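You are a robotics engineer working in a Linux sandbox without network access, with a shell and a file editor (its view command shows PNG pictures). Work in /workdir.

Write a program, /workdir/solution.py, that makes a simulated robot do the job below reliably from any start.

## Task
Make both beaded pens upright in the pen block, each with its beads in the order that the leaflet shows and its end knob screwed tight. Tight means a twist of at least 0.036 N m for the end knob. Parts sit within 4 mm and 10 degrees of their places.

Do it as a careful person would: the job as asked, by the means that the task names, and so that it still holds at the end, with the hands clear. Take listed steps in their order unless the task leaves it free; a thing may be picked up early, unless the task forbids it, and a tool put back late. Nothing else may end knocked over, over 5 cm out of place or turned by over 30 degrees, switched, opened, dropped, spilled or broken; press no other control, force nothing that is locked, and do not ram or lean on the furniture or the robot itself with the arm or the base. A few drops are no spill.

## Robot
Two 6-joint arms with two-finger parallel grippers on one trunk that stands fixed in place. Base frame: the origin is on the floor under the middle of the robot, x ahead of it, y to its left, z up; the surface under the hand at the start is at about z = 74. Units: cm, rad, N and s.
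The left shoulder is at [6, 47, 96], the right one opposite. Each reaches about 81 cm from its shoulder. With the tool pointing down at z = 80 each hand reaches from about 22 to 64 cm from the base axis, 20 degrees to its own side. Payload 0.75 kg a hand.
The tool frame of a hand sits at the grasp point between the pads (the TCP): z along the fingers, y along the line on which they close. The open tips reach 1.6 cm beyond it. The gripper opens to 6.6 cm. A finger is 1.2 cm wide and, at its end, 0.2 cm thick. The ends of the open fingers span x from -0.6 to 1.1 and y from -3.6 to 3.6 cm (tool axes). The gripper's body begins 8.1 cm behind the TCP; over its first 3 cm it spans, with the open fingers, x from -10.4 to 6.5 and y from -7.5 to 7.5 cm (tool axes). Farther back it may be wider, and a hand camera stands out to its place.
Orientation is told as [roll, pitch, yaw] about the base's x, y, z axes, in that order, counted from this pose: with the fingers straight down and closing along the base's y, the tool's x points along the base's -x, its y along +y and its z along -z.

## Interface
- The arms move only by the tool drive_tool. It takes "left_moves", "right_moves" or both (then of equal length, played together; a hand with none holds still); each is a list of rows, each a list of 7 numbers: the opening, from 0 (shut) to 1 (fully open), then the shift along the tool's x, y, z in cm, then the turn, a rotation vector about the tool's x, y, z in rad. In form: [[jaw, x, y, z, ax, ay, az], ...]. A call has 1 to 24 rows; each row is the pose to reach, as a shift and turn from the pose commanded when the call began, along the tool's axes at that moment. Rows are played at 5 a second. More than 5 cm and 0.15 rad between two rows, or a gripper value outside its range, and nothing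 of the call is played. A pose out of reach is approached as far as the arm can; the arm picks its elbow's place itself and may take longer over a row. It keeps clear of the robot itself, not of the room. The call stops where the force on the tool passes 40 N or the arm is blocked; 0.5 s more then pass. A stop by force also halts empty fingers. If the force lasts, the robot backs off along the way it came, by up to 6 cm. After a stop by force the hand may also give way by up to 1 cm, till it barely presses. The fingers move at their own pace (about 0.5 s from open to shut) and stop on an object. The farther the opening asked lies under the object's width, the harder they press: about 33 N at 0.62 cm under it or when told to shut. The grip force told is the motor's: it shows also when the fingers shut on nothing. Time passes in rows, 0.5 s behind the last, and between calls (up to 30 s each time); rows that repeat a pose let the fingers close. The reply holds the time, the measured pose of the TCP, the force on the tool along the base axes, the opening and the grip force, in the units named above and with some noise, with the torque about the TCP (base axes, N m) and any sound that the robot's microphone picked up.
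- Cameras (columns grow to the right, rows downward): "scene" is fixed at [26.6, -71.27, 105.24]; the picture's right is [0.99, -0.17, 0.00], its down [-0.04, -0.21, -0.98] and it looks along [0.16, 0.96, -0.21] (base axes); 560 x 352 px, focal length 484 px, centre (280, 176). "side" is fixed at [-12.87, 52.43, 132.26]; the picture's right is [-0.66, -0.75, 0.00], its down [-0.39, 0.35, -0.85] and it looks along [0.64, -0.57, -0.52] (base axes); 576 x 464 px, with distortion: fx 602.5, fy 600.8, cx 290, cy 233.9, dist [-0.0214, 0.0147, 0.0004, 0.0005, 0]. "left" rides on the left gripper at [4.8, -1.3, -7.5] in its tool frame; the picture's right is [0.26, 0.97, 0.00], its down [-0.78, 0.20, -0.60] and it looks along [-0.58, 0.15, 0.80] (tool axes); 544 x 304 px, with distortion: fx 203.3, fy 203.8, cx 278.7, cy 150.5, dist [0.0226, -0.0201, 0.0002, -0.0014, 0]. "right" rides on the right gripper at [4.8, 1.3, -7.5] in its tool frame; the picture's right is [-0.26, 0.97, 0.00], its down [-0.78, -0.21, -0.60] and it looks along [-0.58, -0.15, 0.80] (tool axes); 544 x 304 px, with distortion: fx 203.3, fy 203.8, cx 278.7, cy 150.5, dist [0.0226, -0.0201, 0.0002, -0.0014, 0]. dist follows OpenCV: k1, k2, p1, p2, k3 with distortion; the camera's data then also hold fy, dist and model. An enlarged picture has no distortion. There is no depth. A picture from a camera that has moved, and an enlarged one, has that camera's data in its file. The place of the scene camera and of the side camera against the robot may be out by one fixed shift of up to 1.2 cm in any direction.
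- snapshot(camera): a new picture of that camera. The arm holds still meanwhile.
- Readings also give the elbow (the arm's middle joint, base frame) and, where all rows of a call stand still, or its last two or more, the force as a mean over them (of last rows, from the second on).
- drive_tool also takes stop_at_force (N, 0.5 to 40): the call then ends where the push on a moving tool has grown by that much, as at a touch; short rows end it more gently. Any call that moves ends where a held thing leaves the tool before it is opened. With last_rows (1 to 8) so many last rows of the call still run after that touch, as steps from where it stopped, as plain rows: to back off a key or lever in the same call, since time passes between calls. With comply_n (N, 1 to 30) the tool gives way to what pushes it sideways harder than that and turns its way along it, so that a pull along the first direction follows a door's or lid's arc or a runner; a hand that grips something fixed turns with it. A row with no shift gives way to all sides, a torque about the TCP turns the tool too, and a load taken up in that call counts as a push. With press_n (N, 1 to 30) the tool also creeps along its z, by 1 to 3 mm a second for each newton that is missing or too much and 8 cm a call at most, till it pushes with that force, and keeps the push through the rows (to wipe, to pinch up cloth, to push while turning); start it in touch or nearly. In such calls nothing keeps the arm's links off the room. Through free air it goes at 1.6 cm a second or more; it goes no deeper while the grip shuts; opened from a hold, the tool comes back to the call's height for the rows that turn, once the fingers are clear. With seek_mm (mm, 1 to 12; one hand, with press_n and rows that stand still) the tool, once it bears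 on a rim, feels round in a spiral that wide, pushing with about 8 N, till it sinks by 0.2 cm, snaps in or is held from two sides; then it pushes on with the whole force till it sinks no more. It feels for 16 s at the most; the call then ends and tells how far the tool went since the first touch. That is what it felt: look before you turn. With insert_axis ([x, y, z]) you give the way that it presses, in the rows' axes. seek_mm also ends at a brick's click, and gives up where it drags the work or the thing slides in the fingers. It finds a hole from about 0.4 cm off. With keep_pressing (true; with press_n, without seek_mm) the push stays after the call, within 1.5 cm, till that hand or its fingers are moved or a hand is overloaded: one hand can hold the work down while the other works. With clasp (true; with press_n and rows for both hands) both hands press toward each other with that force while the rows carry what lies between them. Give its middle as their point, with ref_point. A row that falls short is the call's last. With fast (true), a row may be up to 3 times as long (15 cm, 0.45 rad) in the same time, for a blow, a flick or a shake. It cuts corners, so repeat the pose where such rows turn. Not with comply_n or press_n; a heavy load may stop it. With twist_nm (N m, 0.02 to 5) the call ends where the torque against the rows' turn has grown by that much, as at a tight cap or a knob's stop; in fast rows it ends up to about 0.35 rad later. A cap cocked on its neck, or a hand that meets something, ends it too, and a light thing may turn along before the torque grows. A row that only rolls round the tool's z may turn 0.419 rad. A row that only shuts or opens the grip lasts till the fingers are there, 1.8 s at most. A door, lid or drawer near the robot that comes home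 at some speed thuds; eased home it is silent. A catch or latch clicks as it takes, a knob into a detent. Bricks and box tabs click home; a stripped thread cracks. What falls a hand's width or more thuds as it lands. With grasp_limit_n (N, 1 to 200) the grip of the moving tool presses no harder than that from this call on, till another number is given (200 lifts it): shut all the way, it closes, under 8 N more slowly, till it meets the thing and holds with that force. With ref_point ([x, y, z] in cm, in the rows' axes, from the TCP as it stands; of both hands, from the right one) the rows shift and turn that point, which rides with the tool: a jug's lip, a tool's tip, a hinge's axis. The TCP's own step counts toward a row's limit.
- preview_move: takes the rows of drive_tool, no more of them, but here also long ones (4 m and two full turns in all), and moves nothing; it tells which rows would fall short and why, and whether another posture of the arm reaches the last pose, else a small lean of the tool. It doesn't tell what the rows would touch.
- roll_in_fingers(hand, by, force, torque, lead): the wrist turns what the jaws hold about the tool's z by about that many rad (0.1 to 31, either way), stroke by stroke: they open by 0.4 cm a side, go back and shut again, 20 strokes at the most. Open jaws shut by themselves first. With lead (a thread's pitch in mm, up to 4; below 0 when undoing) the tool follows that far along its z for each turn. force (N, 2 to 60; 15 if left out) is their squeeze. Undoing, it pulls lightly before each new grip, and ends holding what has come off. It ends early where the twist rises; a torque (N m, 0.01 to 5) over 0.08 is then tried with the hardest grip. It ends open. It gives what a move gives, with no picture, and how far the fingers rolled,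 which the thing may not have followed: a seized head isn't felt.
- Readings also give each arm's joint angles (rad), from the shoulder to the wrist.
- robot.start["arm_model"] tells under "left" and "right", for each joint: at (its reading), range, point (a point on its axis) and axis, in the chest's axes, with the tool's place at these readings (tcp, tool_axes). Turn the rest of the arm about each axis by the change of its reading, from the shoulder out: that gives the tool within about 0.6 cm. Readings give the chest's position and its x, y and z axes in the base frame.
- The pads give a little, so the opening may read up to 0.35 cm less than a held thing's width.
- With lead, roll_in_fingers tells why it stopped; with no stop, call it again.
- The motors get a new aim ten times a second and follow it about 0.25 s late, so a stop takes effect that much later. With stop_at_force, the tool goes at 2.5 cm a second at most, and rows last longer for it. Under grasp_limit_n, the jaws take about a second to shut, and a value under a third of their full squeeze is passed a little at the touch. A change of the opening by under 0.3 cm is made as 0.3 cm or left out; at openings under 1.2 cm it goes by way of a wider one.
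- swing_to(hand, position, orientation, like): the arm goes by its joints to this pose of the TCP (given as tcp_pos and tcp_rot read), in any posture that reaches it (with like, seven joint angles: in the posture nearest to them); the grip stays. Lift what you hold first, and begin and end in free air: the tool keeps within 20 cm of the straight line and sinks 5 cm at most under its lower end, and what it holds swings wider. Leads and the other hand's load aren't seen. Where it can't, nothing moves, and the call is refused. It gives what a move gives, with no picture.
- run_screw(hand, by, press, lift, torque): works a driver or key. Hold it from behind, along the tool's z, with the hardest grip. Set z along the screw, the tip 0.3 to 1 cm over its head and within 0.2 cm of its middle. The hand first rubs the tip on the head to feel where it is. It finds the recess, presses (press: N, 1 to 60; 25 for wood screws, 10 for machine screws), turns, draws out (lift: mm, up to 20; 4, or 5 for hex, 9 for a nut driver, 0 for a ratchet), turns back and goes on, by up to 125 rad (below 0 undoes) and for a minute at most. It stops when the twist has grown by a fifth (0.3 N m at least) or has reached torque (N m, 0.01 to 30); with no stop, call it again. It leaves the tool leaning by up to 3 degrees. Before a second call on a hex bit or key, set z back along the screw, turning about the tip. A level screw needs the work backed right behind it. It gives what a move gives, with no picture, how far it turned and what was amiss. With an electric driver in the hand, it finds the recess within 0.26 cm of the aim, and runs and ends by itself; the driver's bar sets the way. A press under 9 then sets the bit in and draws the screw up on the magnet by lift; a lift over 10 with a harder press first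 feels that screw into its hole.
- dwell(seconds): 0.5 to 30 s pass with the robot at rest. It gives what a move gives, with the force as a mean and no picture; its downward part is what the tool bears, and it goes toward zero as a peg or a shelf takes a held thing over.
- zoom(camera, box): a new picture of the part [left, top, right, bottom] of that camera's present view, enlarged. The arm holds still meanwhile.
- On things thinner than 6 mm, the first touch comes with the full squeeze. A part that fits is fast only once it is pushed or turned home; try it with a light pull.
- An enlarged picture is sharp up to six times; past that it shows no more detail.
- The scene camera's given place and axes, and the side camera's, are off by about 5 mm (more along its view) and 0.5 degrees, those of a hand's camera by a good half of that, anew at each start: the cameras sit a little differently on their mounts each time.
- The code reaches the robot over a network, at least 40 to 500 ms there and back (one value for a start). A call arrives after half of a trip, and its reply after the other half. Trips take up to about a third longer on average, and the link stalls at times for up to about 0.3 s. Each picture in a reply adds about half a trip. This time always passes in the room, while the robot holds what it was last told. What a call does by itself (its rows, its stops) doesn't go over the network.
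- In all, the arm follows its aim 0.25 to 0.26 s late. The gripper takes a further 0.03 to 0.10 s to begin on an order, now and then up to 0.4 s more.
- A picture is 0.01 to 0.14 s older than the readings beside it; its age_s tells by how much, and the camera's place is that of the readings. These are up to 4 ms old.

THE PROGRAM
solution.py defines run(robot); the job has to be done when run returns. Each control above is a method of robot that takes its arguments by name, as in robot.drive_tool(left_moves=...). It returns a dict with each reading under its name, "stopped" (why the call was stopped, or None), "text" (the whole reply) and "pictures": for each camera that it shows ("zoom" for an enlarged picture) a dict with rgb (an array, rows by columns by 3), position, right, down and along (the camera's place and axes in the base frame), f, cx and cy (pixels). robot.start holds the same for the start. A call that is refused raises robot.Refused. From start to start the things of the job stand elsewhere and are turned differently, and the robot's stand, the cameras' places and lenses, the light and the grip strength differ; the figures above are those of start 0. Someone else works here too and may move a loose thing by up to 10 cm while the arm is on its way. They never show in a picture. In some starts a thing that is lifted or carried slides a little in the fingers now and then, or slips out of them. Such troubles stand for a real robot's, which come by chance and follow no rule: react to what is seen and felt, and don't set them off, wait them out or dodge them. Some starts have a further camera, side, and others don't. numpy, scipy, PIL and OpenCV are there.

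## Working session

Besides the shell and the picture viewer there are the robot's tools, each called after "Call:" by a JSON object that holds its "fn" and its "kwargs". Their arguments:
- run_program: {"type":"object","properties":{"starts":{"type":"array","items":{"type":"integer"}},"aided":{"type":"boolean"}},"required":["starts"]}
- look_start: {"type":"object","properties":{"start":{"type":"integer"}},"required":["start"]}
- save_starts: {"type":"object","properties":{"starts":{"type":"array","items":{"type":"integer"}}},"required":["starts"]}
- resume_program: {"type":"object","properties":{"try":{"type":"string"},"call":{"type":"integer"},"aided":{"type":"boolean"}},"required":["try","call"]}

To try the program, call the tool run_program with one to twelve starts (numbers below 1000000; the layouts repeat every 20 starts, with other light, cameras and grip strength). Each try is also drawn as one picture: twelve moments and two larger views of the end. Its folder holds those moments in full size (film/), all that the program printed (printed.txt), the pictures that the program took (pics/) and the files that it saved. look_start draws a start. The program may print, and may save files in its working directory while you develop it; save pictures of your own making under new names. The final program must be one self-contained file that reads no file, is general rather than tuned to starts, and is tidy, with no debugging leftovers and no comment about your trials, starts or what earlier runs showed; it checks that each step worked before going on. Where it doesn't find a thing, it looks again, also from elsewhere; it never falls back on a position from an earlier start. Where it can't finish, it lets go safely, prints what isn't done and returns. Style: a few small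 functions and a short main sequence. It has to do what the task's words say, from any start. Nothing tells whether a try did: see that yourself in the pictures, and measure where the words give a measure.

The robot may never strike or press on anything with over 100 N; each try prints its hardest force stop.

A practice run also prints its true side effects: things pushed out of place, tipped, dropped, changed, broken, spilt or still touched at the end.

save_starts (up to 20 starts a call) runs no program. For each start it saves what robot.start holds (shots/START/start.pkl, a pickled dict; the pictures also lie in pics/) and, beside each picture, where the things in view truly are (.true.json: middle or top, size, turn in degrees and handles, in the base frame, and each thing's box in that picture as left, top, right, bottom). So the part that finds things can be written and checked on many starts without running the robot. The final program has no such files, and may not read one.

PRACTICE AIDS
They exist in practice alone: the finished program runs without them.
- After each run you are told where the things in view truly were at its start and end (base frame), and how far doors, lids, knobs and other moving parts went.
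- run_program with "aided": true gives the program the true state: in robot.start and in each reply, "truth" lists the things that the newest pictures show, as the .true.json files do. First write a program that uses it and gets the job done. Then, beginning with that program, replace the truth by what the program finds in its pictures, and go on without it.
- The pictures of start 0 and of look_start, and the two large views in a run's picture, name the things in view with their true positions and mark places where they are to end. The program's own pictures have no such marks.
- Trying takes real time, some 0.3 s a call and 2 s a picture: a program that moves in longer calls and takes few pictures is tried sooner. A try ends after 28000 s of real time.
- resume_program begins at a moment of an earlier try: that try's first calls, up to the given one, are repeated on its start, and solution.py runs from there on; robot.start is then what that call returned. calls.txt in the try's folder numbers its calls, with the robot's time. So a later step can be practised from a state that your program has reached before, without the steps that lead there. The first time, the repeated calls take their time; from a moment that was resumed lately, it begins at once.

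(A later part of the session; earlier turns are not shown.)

Call:
{"fn": "run_program", "kwargs": {"starts": [40,41,42,43,44,45,46,47,48,49,50,51]}}

```text
start 40: the program ran to its end; ended at 1546 s after 930 calls; force stops 0; side effects: none; picture: runs/056_start40/film.png
truly, at the start (base frame, cm): pen block middle [53.7, 4.7, 75.9], turned 89.0 degrees; round bead middle [42.9, -4.3, 74.7], turned -89.0 degrees; spacer bead middle [38.3, -11.9, 75.8], turned -93.0 degrees; large bead middle [41.1, 8.9, 75.0], turned 41.0 degrees; faceted bead middle [52.2, -8.2, 74.9], turned 163.0 degrees; round bead middle [58.3, -4.9, 74.7], turned -77.0 degrees; pen blank middle [37.4, 23.5, 76.2], turned -84.0 degrees; faceted bead middle [57.0, -14.8, 74.7], turned 14.0 degrees; round bead middle [44.7, -18.4, 75.6], turned 156.0 degrees; large bead middle [35.8, 11.9, 75.0], turned -59.0 degrees; spacer bead middle [48.3, -12.3, 75.8], turned -93.0 degrees; round bead middle [36.7, 5.2, 74.7], turned -139.0 degrees; pen blank middle [38.0, 18.0, 76.2], turned -84.0 degrees; end knob middle [54.0, 16.0, 74.7], turned 14.0 degrees; end knob middle [45.9, 9.1, 74.7], turned -143.0 degrees; yarn peg middle [53.6, 42.3, 79.2], turned -90.0 degrees
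truly, at the end (base frame, cm): pen block middle [53.7, 4.7, 75.9], turned 89.0 degrees; round bead middle [53.8, 8.7, 83.9], turned 27.0 degrees; spacer bead middle [53.5, 0.7, 88.5], turned -25.0 degrees; large bead middle [53.8, 8.7, 86.5], turned 88.0 degrees; faceted bead middle [53.8, 8.7, 88.2], turned 174.0 degrees; round bead middle [53.8, 8.7, 89.6], turned 94.0 degrees; pen blank middle [53.8, 8.7, 82.7], turned 120.0 degrees; faceted bead middle [53.5, 0.7, 83.9], turned 62.0 degrees; round bead middle [53.5, 0.7, 85.4], turned 78.0 degrees; large bead middle [53.5, 0.7, 87.0], turned 23.0 degrees; spacer bead middle [53.8, 8.7, 85.1], turned -47.0 degrees; round bead middle [53.5, 0.7, 89.6], turned -69.0 degrees; pen blank middle [53.5, 0.7, 82.7], turned 47.0 degrees; end knob middle [53.5, 0.7, 91.0], turned 172.0 degrees; end knob middle [53.8, 8.6, 91.0], turned 154.0 degrees; spacer ring middle [32.4, 36.5, 75.0], turned -90.0 degrees
The pink pen is made.
The teal pen is made.

start 41: the program ran to its end; ended at 2724 s after 1537 calls; force stops 0; side effects: none; picture: runs/056_start41/film.png
truly, at the start (base frame, cm): pen block middle [49.6, -1.6, 75.9], turned -84.0 degrees; round bead middle [41.9, -14.0, 74.8], turned 128.0 degrees; spacer bead middle [40.9, -17.4, 75.8], turned -90.0 degrees; large bead middle [62.0, -18.5, 75.0], turned -34.0 degrees; faceted bead middle [58.2, -4.6, 74.7], turned 36.0 degrees; round bead middle [28.5, -23.0, 74.7], turned -114.0 degrees; pen blank middle [42.1, 21.0, 76.2], turned -84.0 degrees; faceted bead middle [57.6, -8.7, 74.7], turned -86.0 degrees; round bead middle [35.5, -23.1, 76.0], turned 95.0 degrees; large bead middle [38.1, -7.5, 75.0], turned -3.0 degrees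; spacer bead middle [50.9, -17.4, 75.8], turned -90.0 degrees; round bead middle [63.7, -25.9, 74.7], turned -79.0 degrees; pen blank middle [42.7, 15.5, 76.2], turned -84.0 degrees; end knob middle [30.8, -10.9, 74.7], turned -61.0 degrees; end knob middle [35.3, -1.7, 74.7], turned 40.0 degrees; bead board middle [45.9, -20.0, 74.9], turned -90.0 degrees
truly, at the end (base frame, cm): pen block middle [49.7, -1.9, 75.9], turned -85.0 degrees; round bead middle [49.3, 2.1, 83.9], turned 27.0 degrees; spacer bead middle [50.1, -5.9, 88.5], turned -112.0 degrees; large bead middle [49.4, 2.1, 86.5], turned -133.0 degrees; faceted bead middle [49.4, 2.1, 88.2], turned 163.0 degrees; round bead middle [49.4, 2.1, 89.6], turned 160.0 degrees; pen blank middle [49.3, 2.1, 82.7], turned 56.0 degrees; faceted bead middle [50.0, -5.9, 83.9], turned 97.0 degrees; round bead middle [50.0, -5.9, 85.4], turned -142.0 degrees; large bead middle [50.1, -5.9, 87.0], turned -68.0 degrees; spacer bead middle [49.4, 2.1, 85.1], turned -156.0 degrees; round bead middle [50.1, -5.9, 89.6], turned 137.0 degrees; pen blank middle [50.1, -5.9, 82.7], turned -65.0 degrees; end knob middle [49.4, 2.1, 91.0], turned 58.0 degrees; end knob middle [50.1, -5.9, 91.0], turned -131.0 degrees; spacer ring middle [32.4, 31.5, 75.0], turned -90.0 degrees
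a pen leans in its hole
The pink pen is made.
The teal pen is made.

start 42: the program ran to its end; ended at 1754 s after 934 calls; force stops 0; side effects: none; picture: runs/056_start42/film.png
truly, at the start (base frame, cm): pen block middle [56.5, 3.9, 75.9], turned 102.0 degrees; round bead middle [56.4, -12.6, 74.7], turned -101.0 degrees; spacer bead middle [40.9, -17.4, 75.8], turned -90.0 degrees; large bead middle [31.9, -16.3, 75.0], turned -21.0 degrees; faceted bead middle [53.1, -26.9, 74.7], turned 128.0 degrees; round bead middle [42.9, 3.2, 74.7], turned 156.0 degrees; pen blank middle [36.0, 18.9, 76.2], turned -104.0 degrees; faceted bead middle [47.6, -8.3, 74.7], turned 13.0 degrees; round bead middle [61.0, -21.8, 74.7], turned 127.0 degrees; large bead middle [41.3, -10.5, 75.0], turned 72.0 degrees; spacer bead middle [50.9, -17.4, 75.8], turned -90.0 degrees; round bead middle [31.0, -27.0, 74.7], turned 80.0 degrees; pen blank middle [34.6, 13.5, 76.2], turned -104.0 degrees; end knob middle [31.1, 0.5, 74.7], turned -120.0 degrees; end knob middle [48.5, -1.2, 74.7], turned -89.0 degrees; pen rest middle [38.3, 15.5, 75.0], turned -104.0 degrees
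truly, at the end (base frame, cm): pen block middle [56.5, 3.9, 75.9], turned 101.0 degrees; round bead middle [55.7, 7.8, 83.9], turned -78.0 degrees; spacer bead middle [57.3, 0.0, 88.5], turned -165.0 degrees; large bead middle [55.7, 7.8, 86.5], turned 160.0 degrees; faceted bead middle [55.7, 7.8, 88.2], turned 109.0 degrees; round bead middle [55.7, 7.8, 89.6], turned -151.0 degrees; pen blank middle [55.7, 7.9, 82.7], turned 15.0 degrees; faceted bead middle [57.3, 0.0, 83.9], turned -52.0 degrees; round bead middle [57.3, 0.0, 85.4], turned 105.0 degrees; large bead middle [57.3, 0.0, 87.0], turned -1.0 degrees; spacer bead middle [55.7, 7.8, 85.1], turned -93.0 degrees; round bead middle [57.3, 0.0, 89.6], turned -42.0 degrees; pen blank middle [57.3, 0.0, 82.7], turned 45.0 degrees; end knob middle [55.7, 7.9, 91.0], turned 149.0 degrees; end knob middle [57.3, 0.0, 91.0], turned -6.0 degrees; spacer ring middle [32.4, 31.5, 75.0], turned -90.0 degrees
the right hand has met something on its way down
The pink pen is made.
The teal pen is made.

start 43: the program ran to its end; ended at 2702 s after 1417 calls; force stops 0; side effects: none; picture: runs/056_start43/film.png
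truly, at the start (base frame, cm): pen block middle [55.8, 15.2, 75.9], turned -89.0 degrees; round bead middle [31.7, -6.4, 74.7], turned -152.0 degrees; spacer bead middle [40.9, -12.4, 75.8], turned -90.0 degrees; large bead middle [35.5, -5.0, 75.0], turned 174.0 degrees; faceted bead middle [31.2, -15.0, 74.7], turned 178.0 degrees; round bead middle [52.1, -2.1, 74.7], turned 12.0 degrees; pen blank middle [37.9, 23.8, 76.2], turned -101.0 degrees; faceted bead middle [60.6, -7.6, 74.7], turned 85.0 degrees; round bead middle [54.3, 3.1, 74.7], turned 118.0 degrees; large bead middle [44.4, -23.7, 75.0], turned -170.0 degrees; spacer bead middle [50.9, -12.4, 75.8], turned -90.0 degrees; round bead middle [48.5, 3.0, 74.7], turned 118.0 degrees; pen blank middle [36.8, 18.3, 76.2], turned -101.0 degrees; end knob middle [45.5, 9.5, 74.7], turned -99.0 degrees; end knob middle [39.5, 11.6, 74.7], turned -43.0 degrees; pen rest middle [40.4, 20.4, 75.0], turned -101.0 degrees
truly, at the end (base frame, cm): pen block middle [55.7, 15.3, 75.9], turned -89.0 degrees; round bead middle [55.6, 19.3, 83.9], turned -132.0 degrees; spacer bead middle [55.6, 19.2, 85.1], turned -68.0 degrees; large bead middle [55.6, 19.2, 86.5], turned -110.0 degrees; faceted bead middle [55.6, 19.2, 88.2], turned 158.0 degrees; round bead middle [55.6, 19.2, 89.6], turned 16.0 degrees; pen blank middle [55.6, 19.3, 82.7], turned 115.0 degrees; faceted bead middle [55.9, 11.2, 83.9], turned 116.0 degrees; round bead middle [55.9, 11.2, 85.4], turned 129.0 degrees; large bead middle [56.0, 11.2, 87.0], turned -21.0 degrees; spacer bead middle [56.0, 11.1, 88.5], turned 83.0 degrees; round bead middle [56.0, 11.1, 89.6], turned 92.0 degrees; pen blank middle [55.9, 11.2, 82.7], turned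 73.0 degrees; end knob middle [56.0, 11.1, 91.0], turned 81.0 degrees; end knob middle [55.6, 19.2, 91.0], turned -127.0 degrees; spacer ring middle [32.4, 36.5, 75.0], turned -90.0 degrees
the gold bead is not to be found
The pink pen is made.
The teal pen is made.

start 44: the program ran to its end; ended at 2917 s after 1544 calls; force stops 0; side effects: none; picture: runs/056_start44/film.png
truly, at the start (base frame, cm): pen block middle [51.4, 3.3, 75.9], turned 171.0 degrees; round bead middle [47.5, -20.2, 74.8], turned 2.0 degrees; spacer bead middle [41.1, -11.2, 75.8], turned -90.0 degrees; large bead middle [31.2, -7.8, 75.0], turned -9.0 degrees; faceted bead middle [56.0, -3.9, 74.7], turned 13.0 degrees; round bead middle [62.5, -21.3, 74.7], turned -114.0 degrees; pen blank middle [51.3, 26.8, 76.2], turned -120.0 degrees; faceted bead middle [36.8, -6.0, 74.7], turned -92.0 degrees; round bead middle [38.4, -1.2, 74.7], turned 46.0 degrees; large bead middle [60.8, -12.6, 75.0], turned 65.0 degrees; spacer bead middle [51.1, -11.1, 75.8], turned -90.0 degrees; round bead middle [34.2, -15.8, 75.6], turned 126.0 degrees; pen blank middle [48.5, 21.9, 76.2], turned -120.0 degrees; end knob middle [36.7, 7.4, 74.7], turned 84.0 degrees; end knob middle [33.8, -2.1, 74.7], turned 147.0 degrees; bead board middle [46.1, -13.7, 74.9], turned -90.0 degrees
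truly, at the end (base frame, cm): pen block middle [51.2, 3.4, 75.9], turned 170.0 degrees; round bead middle [47.5, 3.7, 83.9], turned 71.0 degrees; spacer bead middle [55.1, 2.7, 88.5], turned -20.0 degrees; large bead middle [47.5, 3.6, 86.5], turned 11.0 degrees; faceted bead middle [47.6, 3.5, 88.2], turned 65.0 degrees; round bead middle [47.6, 3.5, 89.6], turned -111.0 degrees; pen blank middle [47.4, 3.8, 82.7], turned 96.0 degrees; faceted bead middle [55.1, 2.7, 83.9], turned -140.0 degrees; round bead middle [55.1, 2.7, 85.4], turned 8.0 degrees; large bead middle [55.1, 2.7, 87.0], turned -51.0 degrees; spacer bead middle [47.5, 3.7, 85.0], turned -124.0 degrees; round bead middle [55.1, 2.7, 89.6], turned 46.0 degrees; pen blank middle [55.1, 2.7, 82.7], turned 16.0 degrees; end knob middle [55.1, 2.8, 91.0], turned -3.0 degrees; end knob middle [47.6, 3.4, 91.0], turned 68.0 degrees; spacer ring middle [32.4, 36.5, 75.0], turned -90.0 degrees
a pen leans in its hole
The pink pen is made.
The teal pen is made.

start 45: the program ran to its end; ended at 1863 s after 1022 calls; force stops 0; side effects: none; picture: runs/056_start45/film.png
truly, at the start (base frame, cm): pen block middle [42.8, -10.8, 75.9], turned -89.0 degrees; round bead middle [48.9, -17.7, 74.7], turned 68.0 degrees; spacer bead middle [40.9, -22.4, 75.8], turned -90.0 degrees; large bead middle [30.6, -10.3, 75.0], turned -145.0 degrees; faceted bead middle [36.2, -4.4, 74.7], turned -131.0 degrees; round bead middle [32.3, -27.3, 74.7], turned 169.0 degrees; pen blank middle [43.4, 10.0, 76.2], turned -99.0 degrees; faceted bead middle [50.7, -26.2, 75.6], turned -122.0 degrees; round bead middle [35.3, -14.6, 74.7], turned -149.0 degrees; large bead middle [51.6, -9.4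, 75.0], turned -140.0 degrees; spacer bead middle [50.9, -22.4, 75.8], turned -90.0 degrees; round bead middle [61.0, -25.7, 74.7], turned -78.0 degrees; pen blank middle [42.5, 4.4, 76.2], turned -99.0 degrees; end knob middle [29.4, -6.4, 74.7], turned 83.0 degrees; end knob middle [36.6, -8.4, 74.7], turned -83.0 degrees; bead board middle [45.9, -25.0, 74.9], turned -90.0 degrees
truly, at the end (base frame, cm): pen block middle [42.8, -10.8, 75.9], turned -87.0 degrees; round bead middle [42.5, -6.8, 83.9], turned -32.0 degrees; spacer bead middle [43.4, -15.2, 88.5], turned -114.0 degrees; large bead middle [42.5, -6.7, 86.5], turned 133.0 degrees; faceted bead middle [42.5, -6.7, 88.2], turned -151.0 degrees; round bead middle [42.5, -6.7, 89.6], turned 13.0 degrees; pen blank middle [42.5, -6.8, 82.7], turned 5.0 degrees; faceted bead middle [43.2, -15.1, 83.9], turned 122.0 degrees; round bead middle [43.3, -15.1, 85.4], turned -118.0 degrees; large bead middle [43.3, -15.2, 87.0], turned 89.0 degrees; spacer bead middle [42.5, -6.8, 85.1], turned -171.0 degrees; round bead middle [43.4, -15.3, 89.6], turned 18.0 degrees; pen blank middle [43.2, -15.0, 82.7], turned -166.0 degrees; end knob middle [43.5, -15.3, 91.0], turned -66.0 degrees; end knob middle [42.5, -6.7, 91.0], turned 161.0 degrees; spacer ring middle [32.4, 26.5, 75.0], turned -90.0 degrees
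the pink pen does not go into its hole
The pink pen is made.
The teal pen is made.

start 46: the program ran to its end; ended at 2079 s after 1167 calls; force stops 0; side effects: none; picture: runs/056_start46/film.png
truly, at the start (base frame, cm): pen block middle [58.5, -5.0, 75.9], turned -85.0 degrees; round bead middle [40.4, -12.4, 74.7], turned -130.0 degrees; spacer bead middle [38.8, -22.1, 75.8], turned -89.0 degrees; large bead middle [45.5, -14.9, 75.0], turned 1.0 degrees; faceted bead middle [47.7, -4.7, 74.7], turned 26.0 degrees; round bead middle [52.1, -30.7, 74.8], turned 174.0 degrees; pen blank middle [53.9, 15.4, 76.2], turned -95.0 degrees; faceted bead middle [37.4, -32.3, 74.7], turned -162.0 degrees; round bead middle [49.0, -12.0, 74.7], turned -18.0 degrees; large bead middle [39.5, -4.6, 75.0], turned -32.0 degrees; spacer bead middle [48.8, -22.0, 75.8], turned -89.0 degrees; round bead middle [53.6, -26.9, 76.1], turned -94.0 degrees; pen blank middle [53.4, 9.8, 76.2], turned -95.0 degrees; end knob middle [36.1, 4.9, 74.7], turned 135.0 degrees; end knob middle [43.8, -1.4, 74.7], turned -147.0 degrees; spacer ring middle [32.4, 26.5, 75.0], turned -90.0 degrees
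truly, at the end (base frame, cm): pen block middle [58.6, -4.9, 75.9], turned -87.0 degrees; round bead middle [58.4, -0.8, 83.9], turned -82.0 degrees; spacer bead middle [58.8, -8.9, 88.5], turned 56.0 degrees; large bead middle [58.4, -0.8, 86.5], turned -72.0 degrees; faceted bead middle [58.4, -0.8, 88.2], turned 56.0 degrees; round bead middle [58.4, -0.8, 89.6], turned -72.0 degrees; pen blank middle [58.4, -0.8, 82.7], turned 15.0 degrees; faceted bead middle [58.7, -8.9, 83.9], turned -42.0 degrees; round bead middle [58.8, -8.9, 85.4], turned 50.0 degrees; large bead middle [58.8, -8.9, 87.0], turned -80.0 degrees; spacer bead middle [58.4, -0.8, 85.1], turned -173.0 degrees; round bead middle [58.8, -8.9, 89.6], turned 100.0 degrees; pen blank middle [58.7, -8.9, 82.7], turned 157.0 degrees; end knob middle [58.4, -0.8, 91.0], turned 97.0 degrees; end knob middle [58.7, -8.9, 91.0], turned -145.0 degrees; spacer ring middle [32.4, 26.5, 75.0], turned -90.0 degrees
The pink pen is made.
The teal pen is made.

start 47: the program ran to its end; ended at 1297 s after 693 calls; force stops 0; side effects: none; picture: runs/056_start47/film.png
truly, at the start (base frame, cm): pen block middle [52.8, 2.7, 75.9], turned 87.0 degrees; round bead middle [40.4, -21.9, 74.7], turned 124.0 degrees; spacer bead middle [41.6, -10.2, 75.8], turned -90.0 degrees; large bead middle [37.3, -1.0, 75.0], turned 116.0 degrees; faceted bead middle [60.3, -7.6, 74.7], turned -64.0 degrees; round bead middle [52.0, -15.8, 76.0], turned -50.0 degrees; pen blank middle [50.6, 26.1, 76.2], turned -86.0 degrees; faceted bead middle [47.3, -9.2, 75.8], turned 19.0 degrees; round bead middle [45.1, 11.6, 74.7], turned -155.0 degrees; large bead middle [60.3, -21.2, 75.0], turned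 -38.0 degrees; spacer bead middle [51.6, -10.2, 75.8], turned -90.0 degrees; round bead middle [61.8, 3.6, 74.7], turned -167.0 degrees; pen blank middle [51.1, 20.5, 76.2], turned -86.0 degrees; end knob middle [29.1, 10.7, 74.7], turned -19.0 degrees; end knob middle [41.5, 8.9, 74.7], turned 138.0 degrees; spindle knob middle [40.9, 36.5, 75.1], turned -90.0 degrees
truly, at the end (base frame, cm): pen block middle [52.8, 2.7, 75.9], turned 87.0 degrees; round bead middle [53.0, 6.8, 83.9], turned -155.0 degrees; spacer bead middle [52.6, -1.3, 88.5], turned -10.0 degrees; large bead middle [53.0, 6.7, 86.5], turned 83.0 degrees; faceted bead middle [53.0, 6.8, 88.2], turned -8.0 degrees; round bead middle [53.0, 6.7, 89.6], turned -173.0 degrees; pen blank middle [53.0, 6.7, 82.7], turned 5.0 degrees; faceted bead middle [52.6, -1.3, 83.9], turned 77.0 degrees; round bead middle [52.6, -1.3, 85.4], turned 137.0 degrees; large bead middle [52.6, -1.3, 87.0], turned -55.0 degrees; spacer bead middle [53.0, 6.8, 85.0], turned -40.0 degrees; round bead middle [59.3, 3.5, 74.8], turned -106.0 degrees; pen blank middle [52.6, -1.3, 82.7], turned 42.0 degrees; end knob middle [29.1, 10.7, 74.7], turned -19.0 degrees; end knob middle [41.5, 8.9, 74.7], turned 138.0 degrees; spacer ring middle [32.4, 36.5, 75.0], turned -90.0 degrees
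the left arm stopped: stopped in row 6 (left hand): the held thing left the tool; the commanded pose is now the measured one
there is no way to take the pink bead upright
the left arm cannot reach [54.   4.6 95.4]
the left arm cannot reach [54.   4.6 95.4]
the left arm cannot reach [54.   4.6 95.4]
the left arm cannot reach [54.   4.6 95.4]
Trying again does not help.
The pink pen still needs its knob screwed tight.
The teal pen still needs its pink bead, its knob screwed tight.

start 48: the program ran to its end; ended at 1828 s after 1036 calls; force stops 0; side effects: none; picture: runs/056_start48/film.png
truly, at the start (base frame, cm): pen block middle [40.0, -12.6, 75.9], turned -9.0 degrees; round bead middle [35.6, -38.4, 74.7], turned 88.0 degrees; spacer bead middle [37.0, -27.8, 75.8], turned -91.0 degrees; large bead middle [55.3, -13.7, 75.0], turned 133.0 degrees; faceted bead middle [50.6, -20.0, 74.7], turned -126.0 degrees; round bead middle [30.2, -23.5, 74.7], turned -177.0 degrees; pen blank middle [47.7, 6.9, 76.2], turned -72.0 degrees; faceted bead middle [54.3, -20.0, 74.7], turned -16.0 degrees; round bead middle [43.9, -22.2, 74.7], turned 31.0 degrees; large bead middle [30.8, -20.1, 75.0], turned 172.0 degrees; spacer bead middle [47.0, -28.0, 75.8], turned -91.0 degrees; round bead middle [29.6, -33.1, 75.6], turned 67.0 degrees; pen blank middle [49.5, 1.6, 76.2], turned -72.0 degrees; end knob middle [49.5, 15.5, 74.7], turned -136.0 degrees; end knob middle [46.2, -20.6, 74.7], turned 76.0 degrees; spindle knob middle [35.9, 21.5, 75.1], turned -90.0 degrees
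truly, at the end (base frame, cm): 
The pink pen is made.
The teal pen is made.

start 49: the program ran to its end; ended at 2167 s after 1221 calls; force stops 0; side effects: none; picture: runs/056_start49/film.png
truly, at the start (base frame, cm): pen block middle [52.4, -4.1, 75.9], turned -14.0 degrees; round bead middle [63.4, -11.9, 74.7], turned 43.0 degrees; spacer bead middle [45.9, -17.4, 75.8], turned -90.0 degrees; large bead middle [37.5, -9.9, 75.0], turned 66.0 degrees; faceted bead middle [44.8, -26.7, 74.7], turned 144.0 degrees; round bead middle [55.1, -27.0, 74.7], turned 115.0 degrees; pen blank middle [55.2, 18.0, 76.2], turned -72.0 degrees; faceted bead middle [37.0, -14.8, 74.7], turned 111.0 degrees; round bead middle [35.0, -24.2, 74.7], turned -113.0 degrees; large bead middle [65.0, -19.9, 75.0], turned 150.0 degrees; spacer bead middle [55.9, -17.4, 75.8], turned -90.0 degrees; round bead middle [41.9, -21.6, 75.6], turned -156.0 degrees; pen blank middle [56.9, 12.7, 76.2], turned -72.0 degrees; end knob middle [42.2, 3.1, 74.7], turned 71.0 degrees; end knob middle [38.2, -5.1, 74.7], turned 33.0 degrees; bead board middle [50.9, -20.0, 74.9], turned -90.0 degrees
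truly, at the end (base frame, cm): pen block middle [52.4, -4.1, 75.9], turned -14.0 degrees; round bead middle [48.4, -3.0, 83.9], turned 23.0 degrees; spacer bead middle [56.4, -5.0, 88.5], turned -152.0 degrees; large bead middle [48.4, -2.9, 86.5], turned 3.0 degrees; faceted bead middle [48.4, -2.9, 88.2], turned -86.0 degrees; round bead middle [48.4, -2.9, 89.6], turned -139.0 degrees; pen blank middle [48.5, -3.0, 82.7], turned 5.0 degrees; faceted bead middle [56.3, -5.0, 83.9], turned -149.0 degrees; round bead middle [56.3, -5.0, 85.4], turned 16.0 degrees; large bead middle [56.3, -5.0, 87.0], turned -158.0 degrees; spacer bead middle [48.4, -2.9, 85.1], turned -96.0 degrees; round bead middle [56.3, -5.0, 89.6], turned -9.0 degrees; pen blank middle [56.3, -5.0, 82.7], turned 44.0 degrees; end knob middle [48.4, -2.9, 91.0], turned 59.0 degrees; end knob middle [56.3, -5.0, 91.4], turned -66.0 degrees; spacer ring middle [37.4, 31.5, 75.0], turned -90.0 degrees
the left arm stopped: stopped in row 1 (left hand): the held thing left the tool; the commanded pose is now the measured one
the knob is not to be found
the knob is not to be found
the knob is not to be found
the knob is not to be found
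Trying again does not help.
The pink pen is made.
The teal pen still needs its knob screwed tight.

start 50: the program ran to its end; ended at 2234 s after 1226 calls; force stops 0; side effects: none; picture: runs/056_start50/film.png
truly, at the start (base frame, cm): pen block middle [55.2, 5.1, 75.9], turned 90.0 degrees; round bead middle [33.9, 1.6, 74.7], turned -176.0 degrees; spacer bead middle [40.9, -12.4, 75.8], turned -90.0 degrees; large bead middle [28.2, -13.4, 75.0], turned 104.0 degrees; faceted bead middle [47.1, -7.6, 74.7], turned 163.0 degrees; round bead middle [31.8, -20.2, 74.7], turned -21.0 degrees; pen blank middle [43.8, 25.3, 76.2], turned -89.0 degrees; faceted bead middle [60.8, -8.5, 74.7], turned 11.0 degrees; round bead middle [33.2, -6.4, 74.7], turned 35.0 degrees; large bead middle [56.8, -18.7, 75.9], turned -75.0 degrees; spacer bead middle [50.9, -12.4, 75.8], turned -90.0 degrees; round bead middle [37.8, -22.4, 74.7], turned -95.0 degrees; pen blank middle [44.0, 19.7, 76.2], turned -89.0 degrees; end knob middle [43.0, 7.1, 74.7], turned -157.0 degrees; end knob middle [48.4, -0.3, 74.7], turned 37.0 degrees; pen rest middle [47.0, 22.5, 75.0], turned -89.0 degrees
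truly, at the end (base frame, cm): pen block middle [55.0, 5.2, 75.9], turned 89.0 degrees; round bead middle [54.9, 9.2, 83.9], turned -158.0 degrees; spacer bead middle [54.9, 1.2, 88.5], turned -168.0 degrees; large bead middle [54.8, 9.2, 86.5], turned -139.0 degrees; faceted bead middle [54.8, 9.2, 88.2], turned -160.0 degrees; round bead middle [54.7, 9.2, 89.6], turned 87.0 degrees; pen blank middle [54.9, 9.2, 82.7], turned 126.0 degrees; faceted bead middle [55.0, 1.3, 83.9], turned 11.0 degrees; round bead middle [54.9, 1.2, 85.4], turned 28.0 degrees; large bead middle [54.9, 1.2, 87.0], turned -113.0 degrees; spacer bead middle [54.8, 9.2, 85.1], turned -79.0 degrees; round bead middle [54.9, 1.2, 89.6], turned 147.0 degrees; pen blank middle [54.9, 1.3, 82.7], turned 55.0 degrees; end knob middle [54.9, 1.3, 91.0], turned 8.0 degrees; end knob middle [54.7, 9.2, 91.0], turned 92.0 degrees; spacer ring middle [32.4, 36.5, 75.0], turned -90.0 degrees
the fingers did not close on the knob
The pink pen is made.
The teal pen is made.

start 51: the program ran to its end; ended at 1883 s after 966 calls; force stops 0; side effects: none; picture: runs/056_start51/film.png
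truly, at the start (base frame, cm): pen block middle [51.2, 2.3, 75.9], turned -161.0 degrees; round bead middle [29.6, -4.9, 74.7], turned 44.0 degrees; spacer bead middle [40.9, -12.4, 75.8], turned -90.0 degrees; large bead middle [61.4, -13.7, 75.0], turned -115.0 degrees; faceted bead middle [42.3, -18.4, 75.6], turned -84.0 degrees; round bead middle [40.4, -6.6, 74.7], turned -107.0 degrees; pen blank middle [41.9, 26.1, 76.2], turned -115.0 degrees; faceted bead middle [56.1, -25.3, 74.8], turned -16.0 degrees; round bead middle [50.3, -5.6, 74.7], turned 113.0 degrees; large bead middle [31.6, -14.2, 75.0], turned -87.0 degrees; spacer bead middle [50.9, -12.4, 75.8], turned -90.0 degrees; round bead middle [43.9, 11.4, 74.7], turned -103.0 degrees; pen blank middle [39.6, 21.0, 76.2], turned -115.0 degrees; end knob middle [57.6, 21.1, 74.7], turned -82.0 degrees; end knob middle [40.0, 1.6, 74.7], turned 132.0 degrees; bead board middle [45.9, -15.0, 74.9], turned -90.0 degrees
truly, at the end (base frame, cm): pen block middle [50.9, 2.3, 75.9], turned -159.0 degrees; round bead middle [54.6, 3.8, 83.9], turned 105.0 degrees; spacer bead middle [47.1, 1.0, 88.5], turned -11.0 degrees; large bead middle [54.6, 3.8, 86.5], turned -111.0 degrees; faceted bead middle [54.6, 3.8, 88.2], turned 15.0 degrees; round bead middle [54.6, 3.9, 89.6], turned -111.0 degrees; pen blank middle [54.6, 3.8, 82.7], turned 7.0 degrees; faceted bead middle [47.1, 0.9, 83.9], turned 11.0 degrees; round bead middle [47.1, 0.9, 85.4], turned 79.0 degrees; large bead middle [47.1, 0.9, 87.0], turned 153.0 degrees; spacer bead middle [54.6, 3.8, 85.1], turned -108.0 degrees; round bead middle [47.1, 1.0, 89.6], turned -49.0 degrees; pen blank middle [47.1, 0.9, 82.7], turned 55.0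 degrees; end knob middle [47.1, 0.9, 91.0], turned 168.0 degrees; end knob middle [54.6, 3.9, 91.0], turned -14.0 degrees; spacer ring middle [32.4, 36.5, 75.0], turned -90.0 degrees
The pink pen is made.
The teal pen is made.
```

```bash
cd /workdir; cut -c1-230 runs/056_start47/log.txt | tail -40; echo; cut -c1-230 runs/056_start49/log.txt | sed -n '/== 28/,$p' | head -60
```

```text
 568 survey 24
 568   stock [52.65  2.65 77.8 ] pink [53.  7. 83.] standing teal [52. -1. 83.] standing red [ 53. -21.  75.] pink [40. 36. 75.] knob [41.  9. 75.] knob [29. 11. 75.]
 572   #88 red [ 53.43 -21.01  74.83] moved [-0.01  0.    0.02] tilt 70 sc [0.94 1.01] body [0.55 0.57]
 578   sunk True None n 4 -0.2 -1.5 4.7 -0.6 | 0.3 0.7 2.0 -0.7 | end [0.04 0.29 1.15] f -0.7
 579   grip r [ 52.7  -21.18  75.91] lean 0.29 w 1.46 F [-5.7 -1.7  2.2]
 580   picked red bead [0.41 0.   1.25]
 585   sunk True red bead n 3 -0.2 -0.6 4.9 -0.2 | end [-0.88 -1.51  0.74] f -1.2
 585   release red bead [27.91  3.85 75.09] r [28.33  3.2  76.15] lean 0.93 w 1.45 F [-4.9 -7.5  4. ]
 592   #90 red [27.95  3.85 74.73] moved [-0.   -0.   -0.01] tilt 0 sc [1.02 1.03] body [0.55 0.55]
 599   sunk True None n 4 0.4 -0.7 4.2 -0.7 | 0.4 -0.7 3.4 -1.0 | end [ 0.28 -0.07  0.15] f -0.9
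 600   grip l [28.26  3.88 76.1 ] lean 0.45 w 1.53 F [-6.5  7.9  3.7]
 601   picked red bead [0.36 0.   1.34]
 608   #92 whole [52.8   6.62 82.77] moved [-0.14 -0.01  0.02] tilt 0 sc [2.27 1.01] tip [52.78  6.68 90.92]
 609   #94 held hold [0.36 0.02 1.34] was [0.36 0.   1.34] turned 0.0 sc 0.5 w 1.52
 609   #95 hover_over_rod [52.82  6.64 90.91] moved [ 0.05 -0.04 -0.01] tilt 0 sc [0.87 0.63]
 614   sunk True red bead n 4 0.1 0.2 -0.7 -6.1 | end [ 0.27 -0.17 -8.54] f -3.1
 616   release red bead [52.9   6.69 89.94] l [52.69  6.84 91.3 ] lean 0.45 w 1.52 F [-5.9  6.2 -2.5]
 619   #97 seat [52.94  6.55 89.58] moved [ 0.04 -0.14 -0.12] tilt 0 sc [0.64] True bare 0.23 filled [0.96]
 620 == 26 t=1124 bead_up teal pen 5
 624   #98 pink [40.23 35.48 74.72] moved [-0.   -0.   -0.03] tilt 0 sc [0.13 0.13] body [0.13 0.13]
 674 survey 24
 674   stock [52.65  2.65 77.8 ] pink [53.  7. 83.] standing teal [52. -1. 83.] standing pink [40. 36. 75.] knob [41.  9. 75.] knob [29. 11. 75.]
 679   #100 pink [40.49 35.55 75.13] moved [-0.04  0.13  0.41] tilt 0 sc [0.13 0.12] body [0.13 0.12]
 683   #102 pink [41.27 37.28 76.65] moved [ 0.   -0.01 -0.01] tilt 0 sc [0.13 0.17] body [0.13 0.17]
 687   #104 pink [59.12  3.41 74.81] moved [ 0. -0. -0.] tilt 0 sc [0.37 0.44] body [0.38 0.44]
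 689   #106 pink [59.13  3.41 74.81] moved [ 0.   -0.01 -0.01] tilt 83 sc [0.41 0.49 0.63] body [0.41 0.44 0.49]
 692   #109 pink [59.14  3.39 74.78] moved [ 0.   -0.01 -0.01] tilt 83 sc [0.39 0.5  0.63 0.45] body [0.39 0.45 0.49 0.45]
 692 SAID there is no way to take the pink bead upright
 692 RECOVER
 692 SAID the left arm cannot reach [54.   4.6 95.4]
 692 RECOVER
 692 SAID the left arm cannot reach [54.   4.6 95.4]
 692 RECOVER
 692 SAID the left arm cannot reach [54.   4.6 95.4]
 692 RECOVER
 692 SAID the left arm cannot reach [54.   4.6 95.4]
 692 SAID Trying again does not help.
 693 SAID The pink pen still needs its knob screwed tight.
 693 SAID The teal pen still needs its pink bead, its knob screwed tight.
 693 END t=1297 cpu 203

 621 == 28 t=980 close teal pen
 621   holder right [40.    8.   84.25]
 626   #116 knob [38.35 -5.25 74.71] moved [-0.02  0.02  0.11] tilt 0 sc [0.74 0.61] body [0.21 0.21]
 632   sunk True None n 4 0.1 -0.9 4.0 -0.3 | 0.1 -0.5 3.7 -1.7 | end [-0.49  0.91 -0.11] f 0.4
 633   grip l [37.36 -4.97 75.97] lean 0.89 w 1.17 F [-1.8  4.4  3.7]
 634   picked knob [0.34 0.   1.59]
 642   sunk True knob n 5 0.5 -0.1 2.7 -1.2 | 1.2 -0.7 1.9 -1.6 | end [ 0.98 -0.59  0.71] f -1.0
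 642   release knob [35.3  11.14 74.83] l [35.63 12.11 76.1 ] lean 0.89 w 1.17 F [ 1.8 -1.2  3.1]
 648   #118 knob [35.19 11.1  74.7 ] moved [-0.07 -0.04  0.09] tilt 0 sc [0.64 0.69] body [0.23 0.19]
 655   sunk True None n 5 0.2 0.0 4.5 -0.3 | 0.8 -0.6 2.9 -1.4 | 0.9 -1.5 1.5 -1.5 | end [-0.08 -0.28 -0.09] f -2.2
 656   grip l [35.07 11.11 75.96] lean 0.00 w 1.2 F [ 1.4 -1.4  1. ]
 657   picked knob [0.12 0.   1.26]
 672   grip r [56.18 -5.95 81.59] lean 1.34 w 1.07 F [-6.4 -4.3  4.5]
 673   #120 fit [56.48 -5.34 82.7 ] moved [ 0.02  0.01 -0.05] tilt 0 sc [0.58 0.8 ]
 674   #122 held hold [-1.36 -0.01  0.37] was [-1.24  0.    0.4 ] turned 0.8 sc 0.83 w 1.07
 678   #123 held hold [-1.34 -0.02  0.38] was [-1.36 -0.01  0.37] turned 0.7 sc 0.82 w 1.07
 685   #124 whole [40.42  8.09 84.59] moved [ 0.05  0.07 -0.11] tilt 1 sc [2.11 2.04] tip [40.29  8.14 92.74]
 686   #126 held hold [0.08 0.03 1.23] was [0.12 0.   1.26] turned 0.0 sc 0.41 w 1.17
 686   #127 hover_over_rod [40.29  8.11 92.9 ] moved [ 0.01 -0.04  0.16] tilt 2 sc [1.23 1.39]
 686   False  pen tilt [-0.01  0.01]
 694   sunk True knob n 7 0.6 -0.2 3.9 -4.2 | -0.0 0.0 -0.7 -4.4 | 0.9 -0.6 -3.4 0.7 | end [-0.17 -0.25 -4.99] f 2.7
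 696   pull [0.05 0.   8.51] [40.14  8.19 94.25] [40.22  7.95 84.51]
 697   grip l [40.14  8.2  94.25] lean 0.03 w 1.22 F [-1.7  0.7  2.6]
 699 STOP stopped in row 1 (left hand): the held thing left the tool; the commanded pose is now the measured one
 699   stays None [39.94  8.47 96.38] 0.0 [40.3   8.12 85.38]
 699 SAID the left arm stopped: stopped in row 1 (left hand): the held thing left the tool; the commanded pose is now the measured one
 699 RECOVER
 699   release knob [40.02  8.41 95.15] l [39.94  8.47 96.38] lean 0.01 w 0.0 F [-6.4  7.9 -3.6]
 708   #129 find_hole [56.49 -5.32 77.82] moved [0.03 0.03 0.02] tilt 0 sc [0.86 0.86]
 709   #131 held hold [-1.34  0.02  0.42] was [-1.4  -0.01  0.39] turned 0.2 sc 0.86 w 1.07
 712   #132 held hold [-1.32 -0.01  0.42] was [-1.34  0.02  0.42] turned 0.9 sc 0.83 w 1.07
 726   sunk True teal pen n 13 -0.3 1.2 4.3 -1.2 | 0.5 -1.4 0.4 -1.1 | 0.6 0.0 -1.2 -1.1 | 0.2 0.6 -1.8 -0.7 | end [ -0.13   0.33 -29.84] f -0.4
 726   release teal pen [56.47 -5.31 82.99] r [56.1  -5.94 81.81] lean 1.33 w 1.07 F [-7.2 -3.8  5.1]
 730   #133 leave_standing [56.51 -5.14 82.61] moved [ 0.04  0.17 -0.14] tilt 1 sc [0.71]
 780 survey 24
 780   stock [52.6  -4.32 77.8 ] pink [49. -3. 83.] standing teal [56. -5. 83.] standing knob [70. 17. 75.]
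 780   holder right [40.    8.   84.25]
 785   #134 knob [69.77 17.35 75.22] moved [-0.11 -0.02  0.09] tilt 75 sc [0.36 0.4 ] body [0.17 0.14]
 834 survey 24
 834   stock [52.6  -4.32 77.8 ] pink [49. -3. 83.] standing teal [56. -5. 83.] standing knob [70. 17. 75.]
 839   #136 knob [69.73 17.35 75.25] moved [-0.11 -0.    0.09] tilt 79 sc [0.36 0.37] body [0.17 0.13]
 844   #138 knob [ 66.15 -49.93  76.29] moved [-0.14 -0.05  0.13] tilt 0 sc [0.4  0.39] body [0.18 0.15]
 848   #140 knob [ 69.13 -23.06  74.88] moved [ 0.04 -0.01 -0.08] tilt 70 sc [0.39 0.39] body [0.15 0.15]
 848 SAID the knob is not to be found
 848 RECOVER
 899 survey 24
 899   stock [52.6  -4.32 77.8 ] pink [49. -3. 83.] standing teal [56. -5. 83.] standing knob [70. 17. 75.]
 899   holder right [40.    8.   84.25]
 904   #142 knob [69.8  17.51 75.41] moved [-0.1   0.15  0.09] tilt 115 sc [0.44 0.29] body [0.16 0.14]
 953 survey 24
 953   stock [52.6  -4.32 77.8 ] pink [49. -3. 83.] standing teal [56. -5. 83.] standing knob [70. 17. 75.]
 958   #144 knob [69.7  17.36 75.27] moved [-0.1  -0.02  0.1 ] tilt 79 sc [0.35 0.37] body [0.17 0.13]
 962   #146 knob [68.58 -0.05 76.38] moved [ 0.04 -0.02  0.14] tilt 113 sc [0.4  0.29] body [0.1  0.13]
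 967   #148 knob [67.41 -4.16 76.85] moved [-0.07 -0.01  0.09] tilt 34 sc [0.37 0.26] body [0.1  0.08]
 971   #150 knob [68.02 -6.56 76.62] moved [ 0.08 -0.03  0.03] tilt 115 sc [0.28 0.5 ] body [0.07 0.16]
 971 SAID the knob is not to be found
 971 RECOVER
1022 survey 24
1022   stock [52.6  -4.32 77.8 ] pink [49. -3. 83.] standing teal [56. -5. 83.] standing knob [67. -1. 76.]
1022   holder right [40.    8.   84.25]
```

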